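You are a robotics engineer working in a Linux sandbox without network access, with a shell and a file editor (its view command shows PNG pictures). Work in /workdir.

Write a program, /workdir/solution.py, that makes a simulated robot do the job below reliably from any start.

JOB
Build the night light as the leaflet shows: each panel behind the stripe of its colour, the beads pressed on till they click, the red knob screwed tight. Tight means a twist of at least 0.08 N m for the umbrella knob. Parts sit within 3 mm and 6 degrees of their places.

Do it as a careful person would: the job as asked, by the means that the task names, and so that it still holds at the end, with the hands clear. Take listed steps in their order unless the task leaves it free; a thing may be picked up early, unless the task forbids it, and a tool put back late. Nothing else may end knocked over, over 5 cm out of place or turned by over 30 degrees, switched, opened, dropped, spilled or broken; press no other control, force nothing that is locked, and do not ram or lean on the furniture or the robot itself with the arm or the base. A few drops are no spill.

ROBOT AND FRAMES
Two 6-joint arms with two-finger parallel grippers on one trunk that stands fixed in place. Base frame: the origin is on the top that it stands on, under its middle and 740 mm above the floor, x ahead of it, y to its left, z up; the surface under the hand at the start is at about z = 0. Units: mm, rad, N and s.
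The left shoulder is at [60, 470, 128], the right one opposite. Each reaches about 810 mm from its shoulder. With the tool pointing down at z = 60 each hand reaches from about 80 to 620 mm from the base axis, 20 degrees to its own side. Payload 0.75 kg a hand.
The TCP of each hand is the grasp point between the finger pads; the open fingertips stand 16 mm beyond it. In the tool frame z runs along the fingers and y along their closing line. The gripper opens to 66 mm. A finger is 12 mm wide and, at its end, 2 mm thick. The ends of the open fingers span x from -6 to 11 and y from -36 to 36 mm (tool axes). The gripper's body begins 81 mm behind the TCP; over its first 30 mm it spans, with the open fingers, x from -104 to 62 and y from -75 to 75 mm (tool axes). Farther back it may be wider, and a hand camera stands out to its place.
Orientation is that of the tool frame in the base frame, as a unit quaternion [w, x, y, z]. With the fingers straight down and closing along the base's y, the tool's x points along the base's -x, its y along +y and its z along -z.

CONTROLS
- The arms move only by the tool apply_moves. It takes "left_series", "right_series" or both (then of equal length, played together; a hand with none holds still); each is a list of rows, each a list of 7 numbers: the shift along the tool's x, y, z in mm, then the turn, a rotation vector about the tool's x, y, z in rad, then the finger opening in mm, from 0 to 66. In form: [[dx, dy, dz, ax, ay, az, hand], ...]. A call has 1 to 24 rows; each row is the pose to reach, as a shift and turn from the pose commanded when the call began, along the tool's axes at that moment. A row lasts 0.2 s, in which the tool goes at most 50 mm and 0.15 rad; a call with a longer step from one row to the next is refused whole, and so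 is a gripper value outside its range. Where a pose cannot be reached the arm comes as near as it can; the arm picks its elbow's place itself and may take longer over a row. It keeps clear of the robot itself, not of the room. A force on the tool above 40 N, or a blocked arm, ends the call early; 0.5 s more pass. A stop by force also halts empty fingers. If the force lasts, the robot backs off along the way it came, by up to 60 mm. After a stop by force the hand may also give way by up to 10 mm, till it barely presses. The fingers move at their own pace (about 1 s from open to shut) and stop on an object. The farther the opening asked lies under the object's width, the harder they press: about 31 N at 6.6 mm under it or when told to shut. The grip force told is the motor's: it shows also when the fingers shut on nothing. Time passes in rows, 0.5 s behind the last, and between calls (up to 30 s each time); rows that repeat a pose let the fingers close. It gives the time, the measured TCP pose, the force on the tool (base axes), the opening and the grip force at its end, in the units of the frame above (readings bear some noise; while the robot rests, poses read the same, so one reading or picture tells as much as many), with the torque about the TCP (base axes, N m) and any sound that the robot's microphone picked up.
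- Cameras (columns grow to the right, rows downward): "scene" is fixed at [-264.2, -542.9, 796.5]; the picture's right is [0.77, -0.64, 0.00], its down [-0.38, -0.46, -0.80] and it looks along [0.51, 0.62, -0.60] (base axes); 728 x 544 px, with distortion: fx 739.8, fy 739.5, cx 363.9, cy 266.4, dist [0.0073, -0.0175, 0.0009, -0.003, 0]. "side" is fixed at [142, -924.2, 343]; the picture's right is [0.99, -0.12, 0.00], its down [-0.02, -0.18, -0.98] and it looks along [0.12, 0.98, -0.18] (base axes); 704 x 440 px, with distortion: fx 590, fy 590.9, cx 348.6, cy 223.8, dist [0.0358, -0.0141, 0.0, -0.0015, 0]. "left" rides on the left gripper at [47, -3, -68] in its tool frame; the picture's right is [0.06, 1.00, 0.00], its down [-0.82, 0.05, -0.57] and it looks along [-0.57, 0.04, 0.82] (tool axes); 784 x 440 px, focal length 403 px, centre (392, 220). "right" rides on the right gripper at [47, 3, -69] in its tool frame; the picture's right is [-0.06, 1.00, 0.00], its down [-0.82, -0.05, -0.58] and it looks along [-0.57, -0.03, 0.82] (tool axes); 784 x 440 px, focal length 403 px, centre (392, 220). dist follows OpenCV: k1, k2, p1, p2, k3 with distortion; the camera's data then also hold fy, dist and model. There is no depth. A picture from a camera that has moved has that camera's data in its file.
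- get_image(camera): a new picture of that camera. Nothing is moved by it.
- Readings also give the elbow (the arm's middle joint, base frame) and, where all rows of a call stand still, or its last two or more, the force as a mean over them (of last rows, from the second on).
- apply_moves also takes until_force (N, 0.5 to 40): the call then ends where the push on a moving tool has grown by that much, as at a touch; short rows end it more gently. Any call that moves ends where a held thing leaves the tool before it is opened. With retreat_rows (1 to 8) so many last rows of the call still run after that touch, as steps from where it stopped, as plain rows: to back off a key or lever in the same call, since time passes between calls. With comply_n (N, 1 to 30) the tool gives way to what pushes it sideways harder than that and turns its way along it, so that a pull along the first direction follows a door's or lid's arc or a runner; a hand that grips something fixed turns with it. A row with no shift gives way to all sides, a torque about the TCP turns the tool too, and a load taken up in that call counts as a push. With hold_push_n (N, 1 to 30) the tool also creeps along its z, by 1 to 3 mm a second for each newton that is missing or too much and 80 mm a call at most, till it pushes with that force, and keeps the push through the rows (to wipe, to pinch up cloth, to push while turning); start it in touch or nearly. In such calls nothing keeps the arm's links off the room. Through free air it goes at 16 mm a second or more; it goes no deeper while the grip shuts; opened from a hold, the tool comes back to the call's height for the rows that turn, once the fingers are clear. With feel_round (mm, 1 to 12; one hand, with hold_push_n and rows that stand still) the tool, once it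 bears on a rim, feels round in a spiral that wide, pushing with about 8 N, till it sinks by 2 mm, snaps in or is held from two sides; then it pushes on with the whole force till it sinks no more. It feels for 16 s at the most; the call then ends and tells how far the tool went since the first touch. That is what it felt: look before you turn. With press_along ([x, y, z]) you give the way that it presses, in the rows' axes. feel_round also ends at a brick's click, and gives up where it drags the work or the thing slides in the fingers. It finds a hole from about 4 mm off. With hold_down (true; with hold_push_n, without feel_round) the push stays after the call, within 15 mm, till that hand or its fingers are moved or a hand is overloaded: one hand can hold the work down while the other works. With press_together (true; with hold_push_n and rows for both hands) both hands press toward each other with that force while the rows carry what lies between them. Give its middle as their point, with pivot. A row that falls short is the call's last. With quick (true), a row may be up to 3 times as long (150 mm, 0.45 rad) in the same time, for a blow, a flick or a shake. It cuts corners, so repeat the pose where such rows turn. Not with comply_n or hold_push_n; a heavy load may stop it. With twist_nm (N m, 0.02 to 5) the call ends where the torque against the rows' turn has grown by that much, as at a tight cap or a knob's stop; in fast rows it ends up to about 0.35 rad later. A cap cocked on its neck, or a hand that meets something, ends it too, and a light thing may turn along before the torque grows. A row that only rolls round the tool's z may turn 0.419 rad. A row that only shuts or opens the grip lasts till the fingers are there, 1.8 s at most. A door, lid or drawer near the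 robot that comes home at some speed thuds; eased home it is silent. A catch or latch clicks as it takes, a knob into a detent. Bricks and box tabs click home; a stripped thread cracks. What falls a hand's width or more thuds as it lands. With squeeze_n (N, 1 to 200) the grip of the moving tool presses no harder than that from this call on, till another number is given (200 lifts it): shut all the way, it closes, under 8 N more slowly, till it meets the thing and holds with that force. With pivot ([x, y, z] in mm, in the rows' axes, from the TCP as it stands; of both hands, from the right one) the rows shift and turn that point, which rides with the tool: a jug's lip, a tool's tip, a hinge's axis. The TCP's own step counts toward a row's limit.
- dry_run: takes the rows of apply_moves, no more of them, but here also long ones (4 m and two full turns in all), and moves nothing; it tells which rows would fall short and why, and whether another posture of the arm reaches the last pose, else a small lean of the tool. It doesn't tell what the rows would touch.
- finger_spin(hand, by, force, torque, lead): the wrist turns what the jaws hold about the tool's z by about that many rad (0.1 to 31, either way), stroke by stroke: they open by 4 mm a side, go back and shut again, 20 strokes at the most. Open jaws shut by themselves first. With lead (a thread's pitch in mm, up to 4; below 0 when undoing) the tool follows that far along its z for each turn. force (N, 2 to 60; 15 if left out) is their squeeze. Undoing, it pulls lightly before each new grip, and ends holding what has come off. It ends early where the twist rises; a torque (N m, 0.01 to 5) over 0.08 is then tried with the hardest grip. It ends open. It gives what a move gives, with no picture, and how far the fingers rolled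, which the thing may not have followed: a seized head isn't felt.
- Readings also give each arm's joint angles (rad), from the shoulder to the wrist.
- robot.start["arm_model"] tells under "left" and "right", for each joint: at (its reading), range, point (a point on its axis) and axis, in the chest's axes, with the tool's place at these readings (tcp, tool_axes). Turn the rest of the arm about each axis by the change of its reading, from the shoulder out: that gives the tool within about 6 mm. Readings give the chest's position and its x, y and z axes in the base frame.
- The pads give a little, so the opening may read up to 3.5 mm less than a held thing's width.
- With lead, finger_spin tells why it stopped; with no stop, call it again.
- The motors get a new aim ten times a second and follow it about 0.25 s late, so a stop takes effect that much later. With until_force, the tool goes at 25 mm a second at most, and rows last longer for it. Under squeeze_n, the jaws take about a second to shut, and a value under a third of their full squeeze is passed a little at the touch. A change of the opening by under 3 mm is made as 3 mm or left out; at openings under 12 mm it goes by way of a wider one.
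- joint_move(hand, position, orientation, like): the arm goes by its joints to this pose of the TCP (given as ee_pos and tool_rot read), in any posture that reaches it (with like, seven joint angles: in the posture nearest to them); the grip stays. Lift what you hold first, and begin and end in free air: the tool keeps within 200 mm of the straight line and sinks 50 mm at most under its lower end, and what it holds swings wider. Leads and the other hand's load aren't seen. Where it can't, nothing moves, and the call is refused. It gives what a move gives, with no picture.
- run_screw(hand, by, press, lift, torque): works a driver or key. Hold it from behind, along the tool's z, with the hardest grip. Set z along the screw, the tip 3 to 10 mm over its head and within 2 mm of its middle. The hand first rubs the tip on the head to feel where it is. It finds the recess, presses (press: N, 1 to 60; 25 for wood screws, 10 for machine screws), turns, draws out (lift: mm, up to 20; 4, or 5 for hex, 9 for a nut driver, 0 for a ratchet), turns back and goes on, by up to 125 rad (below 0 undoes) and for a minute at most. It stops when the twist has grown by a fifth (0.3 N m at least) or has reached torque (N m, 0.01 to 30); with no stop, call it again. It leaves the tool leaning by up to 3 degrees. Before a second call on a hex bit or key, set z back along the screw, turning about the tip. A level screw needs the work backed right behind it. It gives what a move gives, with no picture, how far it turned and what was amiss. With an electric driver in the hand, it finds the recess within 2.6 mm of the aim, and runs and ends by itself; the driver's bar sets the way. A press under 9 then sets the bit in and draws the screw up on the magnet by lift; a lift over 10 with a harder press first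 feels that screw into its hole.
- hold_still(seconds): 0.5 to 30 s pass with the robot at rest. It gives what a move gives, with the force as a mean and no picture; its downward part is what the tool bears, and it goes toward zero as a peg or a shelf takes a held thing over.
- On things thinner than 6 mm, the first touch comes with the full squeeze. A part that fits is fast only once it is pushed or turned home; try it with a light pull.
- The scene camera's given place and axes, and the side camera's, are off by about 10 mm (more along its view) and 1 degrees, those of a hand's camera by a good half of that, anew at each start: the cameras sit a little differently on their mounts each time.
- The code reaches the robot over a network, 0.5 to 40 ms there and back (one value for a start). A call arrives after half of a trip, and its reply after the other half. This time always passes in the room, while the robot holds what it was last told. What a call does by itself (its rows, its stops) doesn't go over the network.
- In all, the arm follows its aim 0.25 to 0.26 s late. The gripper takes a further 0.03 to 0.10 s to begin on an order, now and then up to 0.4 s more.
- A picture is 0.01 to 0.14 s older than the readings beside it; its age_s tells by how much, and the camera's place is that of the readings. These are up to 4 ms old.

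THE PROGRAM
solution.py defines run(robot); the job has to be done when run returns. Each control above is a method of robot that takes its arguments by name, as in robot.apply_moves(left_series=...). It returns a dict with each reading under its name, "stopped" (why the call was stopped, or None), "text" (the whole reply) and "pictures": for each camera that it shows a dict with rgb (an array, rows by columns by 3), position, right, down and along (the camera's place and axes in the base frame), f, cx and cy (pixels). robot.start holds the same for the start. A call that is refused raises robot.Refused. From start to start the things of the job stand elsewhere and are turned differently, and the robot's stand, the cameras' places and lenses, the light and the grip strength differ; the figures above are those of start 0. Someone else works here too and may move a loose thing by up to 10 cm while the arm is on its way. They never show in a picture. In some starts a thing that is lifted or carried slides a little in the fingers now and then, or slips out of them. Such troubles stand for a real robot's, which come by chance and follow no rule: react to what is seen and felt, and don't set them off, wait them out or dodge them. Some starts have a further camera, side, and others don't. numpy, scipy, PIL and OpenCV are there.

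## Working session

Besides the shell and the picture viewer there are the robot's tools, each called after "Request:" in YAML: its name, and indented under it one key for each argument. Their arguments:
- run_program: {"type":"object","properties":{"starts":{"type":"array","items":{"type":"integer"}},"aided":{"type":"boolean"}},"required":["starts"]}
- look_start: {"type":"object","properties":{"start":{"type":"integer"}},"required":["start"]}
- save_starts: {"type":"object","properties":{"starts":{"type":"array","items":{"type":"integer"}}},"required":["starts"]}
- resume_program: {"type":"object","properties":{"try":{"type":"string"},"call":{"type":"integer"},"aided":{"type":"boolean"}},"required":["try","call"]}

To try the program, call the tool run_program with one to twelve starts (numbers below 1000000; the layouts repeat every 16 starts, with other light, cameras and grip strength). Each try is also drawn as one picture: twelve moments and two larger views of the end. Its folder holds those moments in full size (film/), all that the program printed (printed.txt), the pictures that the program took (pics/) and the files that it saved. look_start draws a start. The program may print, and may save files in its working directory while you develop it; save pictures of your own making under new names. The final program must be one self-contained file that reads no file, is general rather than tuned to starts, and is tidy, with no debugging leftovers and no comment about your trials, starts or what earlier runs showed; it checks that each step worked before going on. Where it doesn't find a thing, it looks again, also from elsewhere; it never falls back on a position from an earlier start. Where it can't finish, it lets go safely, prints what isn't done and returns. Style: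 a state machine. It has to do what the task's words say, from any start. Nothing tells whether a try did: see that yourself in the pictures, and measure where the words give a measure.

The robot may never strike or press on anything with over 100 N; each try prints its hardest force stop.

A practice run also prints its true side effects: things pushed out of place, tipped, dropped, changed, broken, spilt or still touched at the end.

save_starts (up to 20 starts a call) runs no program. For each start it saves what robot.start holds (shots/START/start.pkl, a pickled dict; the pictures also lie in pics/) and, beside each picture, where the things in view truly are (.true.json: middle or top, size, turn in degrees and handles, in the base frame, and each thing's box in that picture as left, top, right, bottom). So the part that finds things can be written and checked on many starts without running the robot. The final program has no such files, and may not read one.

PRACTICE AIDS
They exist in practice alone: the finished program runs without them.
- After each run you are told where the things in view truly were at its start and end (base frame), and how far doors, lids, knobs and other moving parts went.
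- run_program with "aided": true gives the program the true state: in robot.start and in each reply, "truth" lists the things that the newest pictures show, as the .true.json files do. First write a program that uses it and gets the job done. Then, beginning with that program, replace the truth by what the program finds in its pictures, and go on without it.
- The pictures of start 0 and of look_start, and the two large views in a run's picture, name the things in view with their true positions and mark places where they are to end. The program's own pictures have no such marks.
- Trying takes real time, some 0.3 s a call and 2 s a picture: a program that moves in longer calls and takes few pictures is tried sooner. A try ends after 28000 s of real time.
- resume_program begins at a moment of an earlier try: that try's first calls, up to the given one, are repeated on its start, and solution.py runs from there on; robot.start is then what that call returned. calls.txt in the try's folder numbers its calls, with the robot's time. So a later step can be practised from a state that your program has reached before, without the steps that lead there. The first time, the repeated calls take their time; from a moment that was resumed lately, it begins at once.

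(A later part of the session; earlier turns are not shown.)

Request:
run_program:
  starts: [121,122,123,124,125,126,127,128,129,130,131,132]

```text
start 121: the program ran to its end; ended at 818 s after 533 calls; force stops 0; side effects: none; picture: runs/038_start121/film.png
truly, at the start (base frame, mm): battery light middle [232.0, 54.0, 21.0], turned -83.0 degrees; corner post middle [222.0, 315.0, 64.0], turned -90.0 degrees; corner post middle [274.0, 315.0, 64.0], turned -90.0 degrees; corner post middle [326.0, 315.0, 64.0], turned -90.0 degrees; corner post middle [378.0, 315.0, 64.0], turned -90.0 degrees; side panel middle [321.0, 410.0, 48.0], turned -90.0 degrees; side panel middle [237.0, 410.0, 48.0], turned -90.0 degrees; side panel middle [363.0, 410.0, 48.0], turned -90.0 degrees; side panel middle [279.0, 410.0, 48.0], turned -90.0 degrees; roof plate middle [376.0, -70.0, 15.0], turned 37.0 degrees; cap bead middle [110.0, 193.0, 9.0], turned 155.0 degrees; cap bead middle [167.0, 225.0, 9.0], turned -86.0 degrees; cap bead middle [198.0, 262.0, 9.0], turned -104.0 degrees; cap bead middle [185.0, 110.0, 9.0], turned -64.0 degrees; umbrella knob middle [141.0, 42.0, 18.0], turned -126.0 degrees; paint case middle [310.0, -445.0, 26.0], turned -90.0 degrees
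truly, at the end (base frame, mm): battery light middle [300.0, 185.0, 26.0], turned -54.0 degrees; corner post middle [343.0, 226.0, 66.0], turned -91.0 degrees; corner post middle [259.0, 228.0, 66.0], turned -90.0 degrees; corner post middle [257.0, 144.0, 66.0], turned -90.0 degrees; corner post middle [341.0, 142.0, 66.0], turned -91.0 degrees; side panel middle [342.0, 184.0, 63.0], turned 89.0 degrees; side panel middle [301.0, 227.0, 63.0], turned -1.0 degrees; side panel middle [300.0, 143.0, 63.0], turned -1.0 degrees; side panel middle [258.0, 186.0, 63.0], turned -91.0 degrees; roof plate middle [300.0, 185.0, 123.0], turned 90.0 degrees; cap bead middle [343.0, 226.0, 123.0], turned -176.0 degrees; cap bead middle [259.0, 228.0, 123.0], turned -11.0 degrees; cap bead middle [341.0, 142.0, 123.0], turned -104.0 degrees; cap bead middle [257.0, 144.0, 123.0], turned -20.0 degrees; umbrella knob middle [300.0, 185.0, 147.0], turned -106.0 degrees; paint case middle [310.0, -445.0, 26.0], turned -90.0 degrees
The night light is built.

start 122: the program ran to its end; ended at 862 s after 537 calls; force stops 0; side effects: none; picture: runs/038_start122/film.png
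truly, at the start (base frame, mm): battery light middle [124.0, 168.0, 21.0], turned -108.0 degrees; corner post middle [222.0, 315.0, 64.0], turned -90.0 degrees; corner post middle [274.0, 315.0, 64.0], turned -90.0 degrees; corner post middle [326.0, 315.0, 64.0], turned -90.0 degrees; corner post middle [378.0, 315.0, 64.0], turned -90.0 degrees; side panel middle [321.0, 410.0, 48.0], turned -90.0 degrees; side panel middle [237.0, 410.0, 48.0], turned -90.0 degrees; side panel middle [363.0, 410.0, 48.0], turned -90.0 degrees; side panel middle [279.0, 410.0, 48.0], turned -90.0 degrees; roof plate middle [360.0, -44.0, 15.0], turned -160.0 degrees; cap bead middle [115.0, 260.0, 9.0], turned -126.0 degrees; cap bead middle [173.0, 252.0, 9.0], turned -101.0 degrees; cap bead middle [137.0, 222.0, 9.0], turned 76.0 degrees; cap bead middle [170.0, 90.0, 9.0], turned -79.0 degrees; umbrella knob middle [211.0, -13.0, 18.0], turned -95.0 degrees; paint case middle [310.0, -445.0, 26.0], turned -90.0 degrees
truly, at the end (base frame, mm): battery light middle [300.0, 185.0, 26.0], turned -80.0 degrees; corner post middle [343.0, 226.0, 66.0], turned -91.0 degrees; corner post middle [259.0, 227.0, 66.0], turned -91.0 degrees; corner post middle [257.0, 143.0, 66.0], turned -90.0 degrees; corner post middle [342.0, 142.0, 66.0], turned -91.0 degrees; side panel middle [342.0, 183.0, 63.0], turned 89.0 degrees; side panel middle [301.0, 226.0, 63.0], turned 179.0 degrees; side panel middle [300.0, 142.0, 63.0], turned -1.0 degrees; side panel middle [258.0, 185.0, 63.0], turned -91.0 degrees; roof plate middle [301.0, 185.0, 123.0], turned 179.0 degrees; cap bead middle [343.0, 226.0, 123.0], turned -97.0 degrees; cap bead middle [342.0, 142.0, 123.0], turned -12.0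 degrees; cap bead middle [259.0, 227.0, 123.0], turned 106.0 degrees; cap bead middle [257.0, 143.0, 123.0], turned -49.0 degrees; umbrella knob middle [301.0, 185.0, 147.0], turned -60.0 degrees; paint case middle [310.0, -445.0, 26.0], turned -90.0 degrees
The night light is built.

start 123: the program ran to its end; ended at 837 s after 546 calls; force stops 0; side effects: none; picture: runs/038_start123/film.png
truly, at the start (base frame, mm): battery light middle [137.0, 110.0, 21.0], turned -60.0 degrees; corner post middle [222.0, 315.0, 64.0], turned -90.0 degrees; corner post middle [274.0, 315.0, 64.0], turned -90.0 degrees; corner post middle [326.0, 315.0, 64.0], turned -90.0 degrees; corner post middle [378.0, 315.0, 64.0], turned -90.0 degrees; side panel middle [321.0, 410.0, 48.0], turned -90.0 degrees; side panel middle [237.0, 410.0, 48.0], turned -90.0 degrees; side panel middle [363.0, 410.0, 48.0], turned -90.0 degrees; side panel middle [279.0, 410.0, 48.0], turned -90.0 degrees; roof plate middle [345.0, -11.0, 15.0], turned -16.0 degrees; cap bead middle [156.0, 245.0, 9.0], turned -54.0 degrees; cap bead middle [196.0, 246.0, 9.0], turned -70.0 degrees; cap bead middle [153.0, 181.0, 9.0], turned 96.0 degrees; cap bead middle [208.0, 81.0, 9.0], turned -88.0 degrees; umbrella knob middle [226.0, 28.0, 18.0], turned -80.0 degrees; paint case middle [310.0, -445.0, 26.0], turned -90.0 degrees
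truly, at the end (base frame, mm): battery light middle [300.0, 184.0, 26.0], turned -15.0 degrees; corner post middle [343.0, 226.0, 66.0], turned -91.0 degrees; corner post middle [259.0, 228.0, 66.0], turned -91.0 degrees; corner post middle [257.0, 144.0, 66.0], turned -91.0 degrees; corner post middle [341.0, 142.0, 66.0], turned -91.0 degrees; side panel middle [342.0, 184.0, 63.0], turned 88.0 degrees; side panel middle [300.0, 227.0, 63.0], turned -2.0 degrees; side panel middle [299.0, 143.0, 63.0], turned -2.0 degrees; side panel middle [258.0, 186.0, 63.0], turned -92.0 degrees; roof plate middle [300.0, 185.0, 123.0], turned -2.0 degrees; cap bead middle [259.0, 228.0, 123.0], turned 20.0 degrees; cap bead middle [341.0, 142.0, 123.0], turned -71.0 degrees; cap bead middle [343.0, 226.0, 123.0], turned 125.0 degrees; cap bead middle [257.0, 144.0, 123.0], turned -136.0 degrees; umbrella knob middle [300.0, 185.0, 147.0], turned -62.0 degrees; paint case middle [310.0, -445.0, 26.0], turned -90.0 degrees
The night light is built.

start 124: the program ran to its end; ended at 824 s after 520 calls; force stops 0; side effects: none; picture: runs/038_start124/film.png
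truly, at the start (base frame, mm): battery light middle [130.0, 139.0, 21.0], turned -65.0 degrees; corner post middle [222.0, 315.0, 64.0], turned -90.0 degrees; corner post middle [274.0, 315.0, 64.0], turned -90.0 degrees; corner post middle [326.0, 315.0, 64.0], turned -90.0 degrees; corner post middle [378.0, 315.0, 64.0], turned -90.0 degrees; side panel middle [321.0, 410.0, 48.0], turned -90.0 degrees; side panel middle [237.0, 410.0, 48.0], turned -90.0 degrees; side panel middle [363.0, 410.0, 48.0], turned -90.0 degrees; side panel middle [279.0, 410.0, 48.0], turned -90.0 degrees; roof plate middle [348.0, -31.0, 15.0], turned -23.0 degrees; cap bead middle [124.0, 215.0, 9.0], turned -75.0 degrees; cap bead middle [197.0, 207.0, 9.0], turned -105.0 degrees; cap bead middle [189.0, 73.0, 9.0], turned -101.0 degrees; cap bead middle [217.0, 25.0, 9.0], turned -102.0 degrees; umbrella knob middle [155.0, -12.0, 18.0], turned -116.0 degrees; paint case middle [310.0, -445.0, 26.0], turned -90.0 degrees
truly, at the end (base frame, mm): battery light middle [299.0, 185.0, 26.0], turned -35.0 degrees; corner post middle [343.0, 226.0, 66.0], turned -91.0 degrees; corner post middle [259.0, 228.0, 66.0], turned -90.0 degrees; corner post middle [258.0, 143.0, 66.0], turned -91.0 degrees; corner post middle [342.0, 142.0, 66.0], turned -91.0 degrees; side panel middle [342.0, 184.0, 63.0], turned 89.0 degrees; side panel middle [302.0, 227.0, 63.0], turned -1.0 degrees; side panel middle [300.0, 143.0, 63.0], turned -1.0 degrees; side panel middle [258.0, 186.0, 63.0], turned -91.0 degrees; roof plate middle [300.0, 185.0, 123.0], turned 0.0 degrees; cap bead middle [259.0, 228.0, 123.0], turned -45.0 degrees; cap bead middle [342.0, 142.0, 123.0], turned -105.0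 degrees; cap bead middle [258.0, 143.0, 123.0], turned -72.0 degrees; cap bead middle [343.0, 226.0, 123.0], turned -73.0 degrees; umbrella knob middle [300.0, 185.0, 147.0], turned -92.0 degrees; paint case middle [310.0, -445.0, 26.0], turned -90.0 degrees
The night light is built.

start 125: the program ran to its end; ended at 847 s after 599 calls; force stops 0; side effects: none; picture: runs/038_start125/film.png
truly, at the start (base frame, mm): battery light middle [118.0, 90.0, 21.0], turned -102.0 degrees; corner post middle [222.0, 315.0, 64.0], turned -90.0 degrees; corner post middle [274.0, 315.0, 64.0], turned -90.0 degrees; corner post middle [326.0, 315.0, 64.0], turned -90.0 degrees; corner post middle [378.0, 315.0, 64.0], turned -90.0 degrees; side panel middle [321.0, 410.0, 48.0], turned -90.0 degrees; side panel middle [237.0, 410.0, 48.0], turned -90.0 degrees; side panel middle [363.0, 410.0, 48.0], turned -90.0 degrees; side panel middle [279.0, 410.0, 48.0], turned -90.0 degrees; roof plate middle [334.0, 5.0, 15.0], turned -107.0 degrees; cap bead middle [110.0, 261.0, 9.0], turned 42.0 degrees; cap bead middle [180.0, 282.0, 9.0], turned 27.0 degrees; cap bead middle [156.0, 209.0, 9.0], turned -70.0 degrees; cap bead middle [195.0, 229.0, 9.0], turned -119.0 degrees; umbrella knob middle [199.0, 49.0, 18.0], turned -153.0 degrees; night light base middle [300.0, 185.0, 9.0], turned -90.0 degrees
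truly, at the end (base frame, mm): battery light middle [300.0, 185.0, 26.0], turned -72.0 degrees; corner post middle [343.0, 226.0, 66.0], turned -90.0 degrees; corner post middle [259.0, 228.0, 66.0], turned -89.0 degrees; corner post middle [257.0, 144.0, 66.0], turned -91.0 degrees; corner post middle [341.0, 142.0, 66.0], turned -91.0 degrees; side panel middle [342.0, 183.0, 63.0], turned 89.0 degrees; side panel middle [301.0, 227.0, 63.0], turned 179.0 degrees; side panel middle [299.0, 143.0, 63.0], turned -1.0 degrees; side panel middle [258.0, 186.0, 63.0], turned -91.0 degrees; roof plate middle [301.0, 185.0, 123.0], turned -91.0 degrees; cap bead middle [343.0, 226.0, 123.0], turned 67.0 degrees; cap bead middle [257.0, 144.0, 123.0], turned 102.0 degrees; cap bead middle [259.0, 228.0, 123.0], turned -55.0 degrees; cap bead middle [341.0, 142.0, 123.0], turned -120.0 degrees; umbrella knob middle [301.0, 185.0, 147.0], turned -137.0 degrees; paint case middle [310.0, -445.0, 26.0], turned -90.0 degrees
post, insert: the part has shifted in the fingers
blue panel, insert: the part has shifted in the fingers
The night light is built.

start 126: the program ran to its end; ended at 850 s after 554 calls; force stops 0; side effects: none; picture: runs/038_start126/film.png
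truly, at the start (base frame, mm): battery light middle [164.0, 52.0, 21.0], turned 84.0 degrees; corner post middle [222.0, 315.0, 64.0], turned -90.0 degrees; corner post middle [274.0, 315.0, 64.0], turned -90.0 degrees; corner post middle [326.0, 315.0, 64.0], turned -90.0 degrees; corner post middle [378.0, 315.0, 64.0], turned -90.0 degrees; side panel middle [321.0, 410.0, 48.0], turned -90.0 degrees; side panel middle [237.0, 410.0, 48.0], turned -90.0 degrees; side panel middle [363.0, 410.0, 48.0], turned -90.0 degrees; side panel middle [279.0, 410.0, 48.0], turned -90.0 degrees; roof plate middle [337.0, -57.0, 15.0], turned -115.0 degrees; cap bead middle [133.0, 271.0, 9.0], turned -143.0 degrees; cap bead middle [178.0, 335.0, 9.0], turned -163.0 degrees; cap bead middle [189.0, 254.0, 9.0], turned -43.0 degrees; cap bead middle [263.0, 66.0, 9.0], turned -108.0 degrees; umbrella knob middle [101.0, 82.0, 18.0], turned 8.0 degrees; long divider middle [300.0, -188.0, 14.0], turned 0.0 degrees
truly, at the end (base frame, mm): battery light middle [300.0, 185.0, 26.0], turned 112.0 degrees; corner post middle [343.0, 226.0, 66.0], turned -89.0 degrees; corner post middle [259.0, 228.0, 66.0], turned -91.0 degrees; corner post middle [257.0, 144.0, 66.0], turned -91.0 degrees; corner post middle [341.0, 142.0, 66.0], turned -91.0 degrees; side panel middle [342.0, 183.0, 63.0], turned 88.0 degrees; side panel middle [301.0, 227.0, 63.0], turned -1.0 degrees; side panel middle [299.0, 143.0, 63.0], turned -1.0 degrees; side panel middle [258.0, 185.0, 63.0], turned -92.0 degrees; roof plate middle [300.0, 184.0, 123.0], turned -91.0 degrees; cap bead middle [343.0, 226.0, 123.0], turned -113.0 degrees; cap bead middle [257.0, 144.0, 123.0], turned -89.0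 degrees; cap bead middle [341.0, 142.0, 123.0], turned 16.0 degrees; cap bead middle [259.0, 228.0, 123.0], turned -94.0 degrees; umbrella knob middle [300.0, 184.0, 147.0], turned 75.0 degrees; paint case middle [310.0, -445.0, 26.0], turned -90.0 degrees
The night light is built.

start 127: the program ran to its end; ended at 883 s after 571 calls; force stops 0; side effects: none; picture: runs/038_start127/film.png
truly, at the start (base frame, mm): battery light middle [131.0, 175.0, 21.0], turned -53.0 degrees; corner post middle [222.0, 315.0, 64.0], turned -90.0 degrees; corner post middle [274.0, 315.0, 64.0], turned -90.0 degrees; corner post middle [326.0, 315.0, 64.0], turned -90.0 degrees; corner post middle [378.0, 315.0, 64.0], turned -90.0 degrees; side panel middle [321.0, 410.0, 48.0], turned -90.0 degrees; side panel middle [237.0, 410.0, 48.0], turned -90.0 degrees; side panel middle [363.0, 410.0, 48.0], turned -90.0 degrees; side panel middle [279.0, 410.0, 48.0], turned -90.0 degrees; roof plate middle [365.0, -27.0, 15.0], turned 67.0 degrees; cap bead middle [158.0, 304.0, 9.0], turned -77.0 degrees; cap bead middle [186.0, 249.0, 9.0], turned -109.0 degrees; cap bead middle [202.0, 165.0, 9.0], turned -96.0 degrees; cap bead middle [263.0, 81.0, 9.0], turned 7.0 degrees; umbrella knob middle [193.0, 65.0, 18.0], turned 151.0 degrees; paint case middle [310.0, -445.0, 26.0], turned -90.0 degrees
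truly, at the end (base frame, mm): battery light middle [299.0, 185.0, 26.0], turned -25.0 degrees; corner post middle [343.0, 226.0, 66.0], turned -91.0 degrees; corner post middle [259.0, 228.0, 66.0], turned -91.0 degrees; corner post middle [257.0, 144.0, 66.0], turned -91.0 degrees; corner post middle [341.0, 142.0, 66.0], turned -91.0 degrees; side panel middle [342.0, 184.0, 63.0], turned 88.0 degrees; side panel middle [301.0, 227.0, 63.0], turned -2.0 degrees; side panel middle [299.0, 143.0, 63.0], turned -2.0 degrees; side panel middle [258.0, 187.0, 63.0], turned -92.0 degrees; roof plate middle [300.0, 186.0, 123.0], turned 89.0 degrees; cap bead middle [343.0, 226.0, 123.0], turned -48.0 degrees; cap bead middle [259.0, 228.0, 123.0], turned -51.0 degrees; cap bead middle [257.0, 144.0, 123.0], turned -129.0 degrees; cap bead middle [341.0, 142.0, 123.0], turned -7.0 degrees; umbrella knob middle [300.0, 186.0, 147.0], turned -166.0 degrees; paint case middle [310.0, -445.0, 26.0], turned -90.0 degrees
The night light is built.

start 128: the program ran to its end; ended at 850 s after 532 calls; force stops 0; side effects: none; picture: runs/038_start128/film.png
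truly, at the start (base frame, mm): battery light middle [147.0, 48.0, 21.0], turned -29.0 degrees; corner post middle [222.0, 315.0, 64.0], turned -90.0 degrees; corner post middle [274.0, 315.0, 64.0], turned -90.0 degrees; corner post middle [326.0, 315.0, 64.0], turned -90.0 degrees; corner post middle [378.0, 315.0, 64.0], turned -90.0 degrees; side panel middle [321.0, 410.0, 48.0], turned -90.0 degrees; side panel middle [237.0, 410.0, 48.0], turned -90.0 degrees; side panel middle [363.0, 410.0, 48.0], turned -90.0 degrees; side panel middle [279.0, 410.0, 48.0], turned -90.0 degrees; roof plate middle [434.0, -50.0, 15.0], turned 43.0 degrees; cap bead middle [99.0, 237.0, 9.0], turned -3.0 degrees; cap bead middle [157.0, 247.0, 9.0], turned -117.0 degrees; cap bead middle [152.0, 171.0, 9.0], turned -55.0 degrees; cap bead middle [269.0, 21.0, 9.0], turned -111.0 degrees; umbrella knob middle [258.0, -86.0, 18.0], turned -98.0 degrees; paint case middle [310.0, -445.0, 26.0], turned -90.0 degrees
truly, at the end (base frame, mm): battery light middle [300.0, 185.0, 26.0], turned -1.0 degrees; corner post middle [343.0, 226.0, 66.0], turned -91.0 degrees; corner post middle [259.0, 228.0, 66.0], turned -91.0 degrees; corner post middle [257.0, 144.0, 66.0], turned -91.0 degrees; corner post middle [341.0, 142.0, 66.0], turned -91.0 degrees; side panel middle [342.0, 184.0, 63.0], turned 88.0 degrees; side panel middle [301.0, 227.0, 63.0], turned -2.0 degrees; side panel middle [299.0, 143.0, 63.0], turned -2.0 degrees; side panel middle [258.0, 186.0, 63.0], turned -92.0 degrees; roof plate middle [300.0, 185.0, 123.0], turned 88.0 degrees; cap bead middle [259.0, 228.0, 123.0], turned 26.0 degrees; cap bead middle [341.0, 142.0, 123.0], turned -103.0 degrees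; cap bead middle [257.0, 144.0, 123.0], turned -40.0 degrees; cap bead middle [343.0, 226.0, 123.0], turned -97.0 degrees; umbrella knob middle [300.0, 185.0, 147.0], turned -77.0 degrees; paint case middle [310.0, -445.0, 26.0], turned -90.0 degrees
The night light is built.

start 129: the program ran to its end; ended at 789 s after 560 calls; force stops 0; side effects: none; picture: runs/038_start129/film.png
truly, at the start (base frame, mm): battery light middle [105.0, 133.0, 21.0], turned 27.0 degrees; corner post middle [222.0, 315.0, 64.0], turned -90.0 degrees; corner post middle [274.0, 315.0, 64.0], turned -90.0 degrees; corner post middle [326.0, 315.0, 64.0], turned -90.0 degrees; corner post middle [378.0, 315.0, 64.0], turned -90.0 degrees; side panel middle [321.0, 410.0, 48.0], turned -90.0 degrees; side panel middle [237.0, 410.0, 48.0], turned -90.0 degrees; side panel middle [363.0, 410.0, 48.0], turned -90.0 degrees; side panel middle [279.0, 410.0, 48.0], turned -90.0 degrees; roof plate middle [386.0, -17.0, 15.0], turned 90.0 degrees; cap bead middle [155.0, 296.0, 9.0], turned -121.0 degrees; cap bead middle [178.0, 250.0, 9.0], turned 36.0 degrees; cap bead middle [182.0, 87.0, 9.0], turned -100.0 degrees; cap bead middle [165.0, 202.0, 9.0], turned 27.0 degrees; umbrella knob middle [161.0, -38.0, 18.0], turned -102.0 degrees; paint case middle [310.0, -445.0, 26.0], turned -90.0 degrees
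truly, at the end (base frame, mm): corner post middle [259.0, 228.0, 66.0], turned -91.0 degrees; corner post middle [257.0, 144.0, 66.0], turned -91.0 degrees; corner post middle [341.0, 142.0, 66.0], turned -91.0 degrees; side panel middle [342.0, 184.0, 63.0], turned 88.0 degrees; side panel middle [301.0, 227.0, 63.0], turned -2.0 degrees; side panel middle [298.0, 143.0, 63.0], turned -2.0 degrees; side panel middle [258.0, 186.0, 63.0], turned 88.0 degrees; roof plate middle [300.0, 185.0, 123.0], turned 88.0 degrees; cap bead middle [343.0, 226.0, 123.0], turned -92.0 degrees; cap bead middle [341.0, 142.0, 123.0], turned 142.0 degrees; cap bead middle [257.0, 144.0, 123.0], turned -86.0 degrees; cap bead middle [259.0, 228.0, 123.0], turned 117.0 degrees; umbrella knob middle [300.0, 185.0, 147.0], turned -61.0 degrees; paint case middle [310.0, -445.0, 26.0], turned -90.0 degrees; leaflet middle [619.0, -465.0, 133.0], turned -90.0 degrees; night light base middle [300.0, 185.0, 9.0], turned -91.0 degrees
green panel, bring: the part has shifted in the fingers
The night light is built.

start 130: the program ran to its end; ended at 962 s after 553 calls; force stops 0; side effects: none; picture: runs/038_start130/film.png
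truly, at the start (base frame, mm): battery light middle [209.0, 111.0, 21.0], turned 148.0 degrees; corner post middle [222.0, 365.0, 64.0], turned -90.0 degrees; corner post middle [274.0, 365.0, 64.0], turned -90.0 degrees; corner post middle [326.0, 365.0, 64.0], turned -90.0 degrees; corner post middle [378.0, 365.0, 64.0], turned -90.0 degrees; side panel middle [321.0, 460.0, 48.0], turned -90.0 degrees; side panel middle [237.0, 460.0, 48.0], turned -90.0 degrees; side panel middle [363.0, 460.0, 48.0], turned -90.0 degrees; side panel middle [279.0, 460.0, 48.0], turned -90.0 degrees; roof plate middle [350.0, 13.0, 15.0], turned 24.0 degrees; cap bead middle [127.0, 343.0, 9.0], turned 121.0 degrees; cap bead middle [196.0, 266.0, 9.0], turned -102.0 degrees; cap bead middle [145.0, 197.0, 9.0], turned -96.0 degrees; cap bead middle [140.0, 259.0, 9.0], turned 72.0 degrees; umbrella knob middle [136.0, 40.0, 18.0], turned -103.0 degrees; paint case middle [310.0, -395.0, 26.0], turned -90.0 degrees
truly, at the end (base frame, mm): battery light middle [300.0, 235.0, 26.0], turned 179.0 degrees; corner post middle [343.0, 276.0, 66.0], turned -91.0 degrees; corner post middle [259.0, 278.0, 66.0], turned -90.0 degrees; corner post middle [257.0, 194.0, 66.0], turned 179.0 degrees; corner post middle [341.0, 192.0, 66.0], turned -91.0 degrees; side panel middle [342.0, 234.0, 63.0], turned 88.0 degrees; side panel middle [302.0, 277.0, 63.0], turned -1.0 degrees; side panel middle [299.0, 193.0, 63.0], turned -1.0 degrees; side panel middle [258.0, 235.0, 63.0], turned 88.0 degrees; roof plate middle [300.0, 235.0, 123.0], turned -1.0 degrees; cap bead middle [257.0, 194.0, 123.0], turned 136.0 degrees; cap bead middle [341.0, 192.0, 123.0], turned -104.0 degrees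; cap bead middle [343.0, 276.0, 123.0], turned -52.0 degrees; cap bead middle [259.0, 278.0, 123.0], turned 101.0 degrees; umbrella knob middle [300.0, 235.0, 147.0], turned -63.0 degrees; paint case middle [310.0, -395.0, 26.0], turned -90.0 degrees
The night light is built.

start 131: the program ran to its end; ended at 910 s after 541 calls; force stops 0; side effects: none; picture: runs/038_start131/film.png
truly, at the start (base frame, mm): battery light middle [137.0, 156.0, 21.0], turned -86.0 degrees; corner post middle [222.0, 315.0, 64.0], turned -90.0 degrees; corner post middle [274.0, 315.0, 64.0], turned -90.0 degrees; corner post middle [326.0, 315.0, 64.0], turned -90.0 degrees; corner post middle [378.0, 315.0, 64.0], turned -90.0 degrees; side panel middle [321.0, 410.0, 48.0], turned -90.0 degrees; side panel middle [237.0, 410.0, 48.0], turned -90.0 degrees; side panel middle [363.0, 410.0, 48.0], turned -90.0 degrees; side panel middle [279.0, 410.0, 48.0], turned -90.0 degrees; roof plate middle [360.0, -39.0, 15.0], turned -38.0 degrees; cap bead middle [138.0, 293.0, 9.0], turned 159.0 degrees; cap bead middle [176.0, 253.0, 9.0], turned -82.0 degrees; cap bead middle [183.0, 148.0, 9.0], turned -63.0 degrees; cap bead middle [184.0, 105.0, 9.0], turned -95.0 degrees; umbrella knob middle [223.0, 37.0, 18.0], turned -109.0 degrees; paint case middle [310.0, -445.0, 26.0], turned -90.0 degrees
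truly, at the end (base frame, mm): battery light middle [300.0, 185.0, 26.0], turned -57.0 degrees; corner post middle [343.0, 226.0, 66.0], turned -91.0 degrees; corner post middle [259.0, 228.0, 66.0], turned -90.0 degrees; corner post middle [257.0, 143.0, 66.0], turned -90.0 degrees; corner post middle [342.0, 142.0, 66.0], turned -91.0 degrees; side panel middle [342.0, 184.0, 63.0], turned 89.0 degrees; side panel middle [302.0, 227.0, 63.0], turned -1.0 degrees; side panel middle [300.0, 143.0, 63.0], turned -1.0 degrees; side panel middle [258.0, 186.0, 63.0], turned -91.0 degrees; roof plate middle [301.0, 185.0, 123.0], turned -1.0 degrees; cap bead middle [343.0, 226.0, 123.0], turned -172.0 degrees; cap bead middle [259.0, 228.0, 123.0], turned 8.0 degrees; cap bead middle [342.0, 142.0, 123.0], turned -4.0 degrees; cap bead middle [257.0, 143.0, 123.0], turned -81.0 degrees; umbrella knob middle [301.0, 185.0, 147.0], turned -92.0 degrees; paint case middle [310.0, -445.0, 26.0], turned -90.0 degrees
pink panel, take: the part has shifted in the fingers
The night light is built.

start 132: the program ran to its end; ended at 816 s after 553 calls; force stops 0; side effects: none; picture: runs/038_start132/film.png
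truly, at the start (base frame, mm): battery light middle [107.0, 82.0, 21.0], turned -42.0 degrees; corner post middle [222.0, 315.0, 64.0], turned -90.0 degrees; corner post middle [274.0, 315.0, 64.0], turned -90.0 degrees; corner post middle [326.0, 315.0, 64.0], turned -90.0 degrees; corner post middle [378.0, 315.0, 64.0], turned -90.0 degrees; side panel middle [321.0, 410.0, 48.0], turned -90.0 degrees; side panel middle [237.0, 410.0, 48.0], turned -90.0 degrees; side panel middle [363.0, 410.0, 48.0], turned -90.0 degrees; side panel middle [279.0, 410.0, 48.0], turned -90.0 degrees; roof plate middle [355.0, -53.0, 15.0], turned -103.0 degrees; cap bead middle [162.0, 251.0, 9.0], turned -113.0 degrees; cap bead middle [152.0, 144.0, 9.0], turned 88.0 degrees; cap bead middle [293.0, 78.0, 9.0], turned -87.0 degrees; cap bead middle [177.0, 61.0, 9.0], turned -84.0 degrees; umbrella knob middle [208.0, 6.0, 18.0], turned -100.0 degrees; night light base middle [300.0, 185.0, 9.0], turned -90.0 degrees
truly, at the end (base frame, mm): battery light middle [300.0, 185.0, 26.0], turned -58.0 degrees; corner post middle [343.0, 226.0, 66.0], turned -91.0 degrees; corner post middle [259.0, 228.0, 66.0], turned -91.0 degrees; corner post middle [257.0, 144.0, 66.0], turned -91.0 degrees; corner post middle [341.0, 142.0, 66.0], turned -90.0 degrees; side panel middle [342.0, 184.0, 63.0], turned 88.0 degrees; side panel middle [301.0, 227.0, 63.0], turned -2.0 degrees; side panel middle [298.0, 143.0, 63.0], turned 178.0 degrees; side panel middle [258.0, 186.0, 63.0], turned 88.0 degrees; roof plate middle [299.0, 185.0, 123.0], turned -91.0 degrees; cap bead middle [257.0, 144.0, 123.0], turned -40.0 degrees; cap bead middle [259.0, 228.0, 123.0], turned 117.0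 degrees; cap bead middle [341.0, 142.0, 123.0], turned -85.0 degrees; cap bead middle [343.0, 226.0, 123.0], turned -56.0 degrees; umbrella knob middle [299.0, 185.0, 147.0], turned -76.0 degrees; paint case middle [310.0, -445.0, 26.0], turned -90.0 degrees
yellow panel, bring: the part has shifted in the fingers
yellow panel, bring: the part has shifted in the fingers
The night light is built.
```

```bash
cd /workdir && ls runs/038_start129 runs/038_start129/film; ls runs/038_start129/pics | wc -l; ls runs/038_start129/pics | sed -n '1,6p'; python3 - <<'EOF'
import cv2,glob,numpy as np
ims=[]
for s in (128,129):
    F=sorted(glob.glob(f'runs/038_start{s}/film/*.png')); row=[]
    for f in (F[7],F[8],F[9],F[11]):
        im=cv2.imread(f); h,w=im.shape[:2]; c=im[int(h*.35):int(h*.92),int(w*.12):int(w*.62)]; c=cv2.resize(c,(400,340),interpolation=cv2.INTER_CUBIC); cv2.putText(c,f'{s} '+f.split('/')[-1],(4,16),0,.5,(0,255,255),1); row.append(c)
    ims.append(np.hstack(row))
cv2.imwrite('v/a.png',np.vstack(ims))
EOF
```

```text
runs/038_start129:
calls.txt
film
film.png
pics
printed.txt
solution.py

runs/038_start129/film:
00_0s.png
01_25s.png
02_77s.png
03_111s.png
04_141s.png
05_180s.png
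06_227s.png
07_283s.png
08_354s.png
09_460s.png
10_569s.png
11_789s.png
428
000_left.json
000_left.png
000_right.json
000_right.png
000_scene.json
000_scene.png
```

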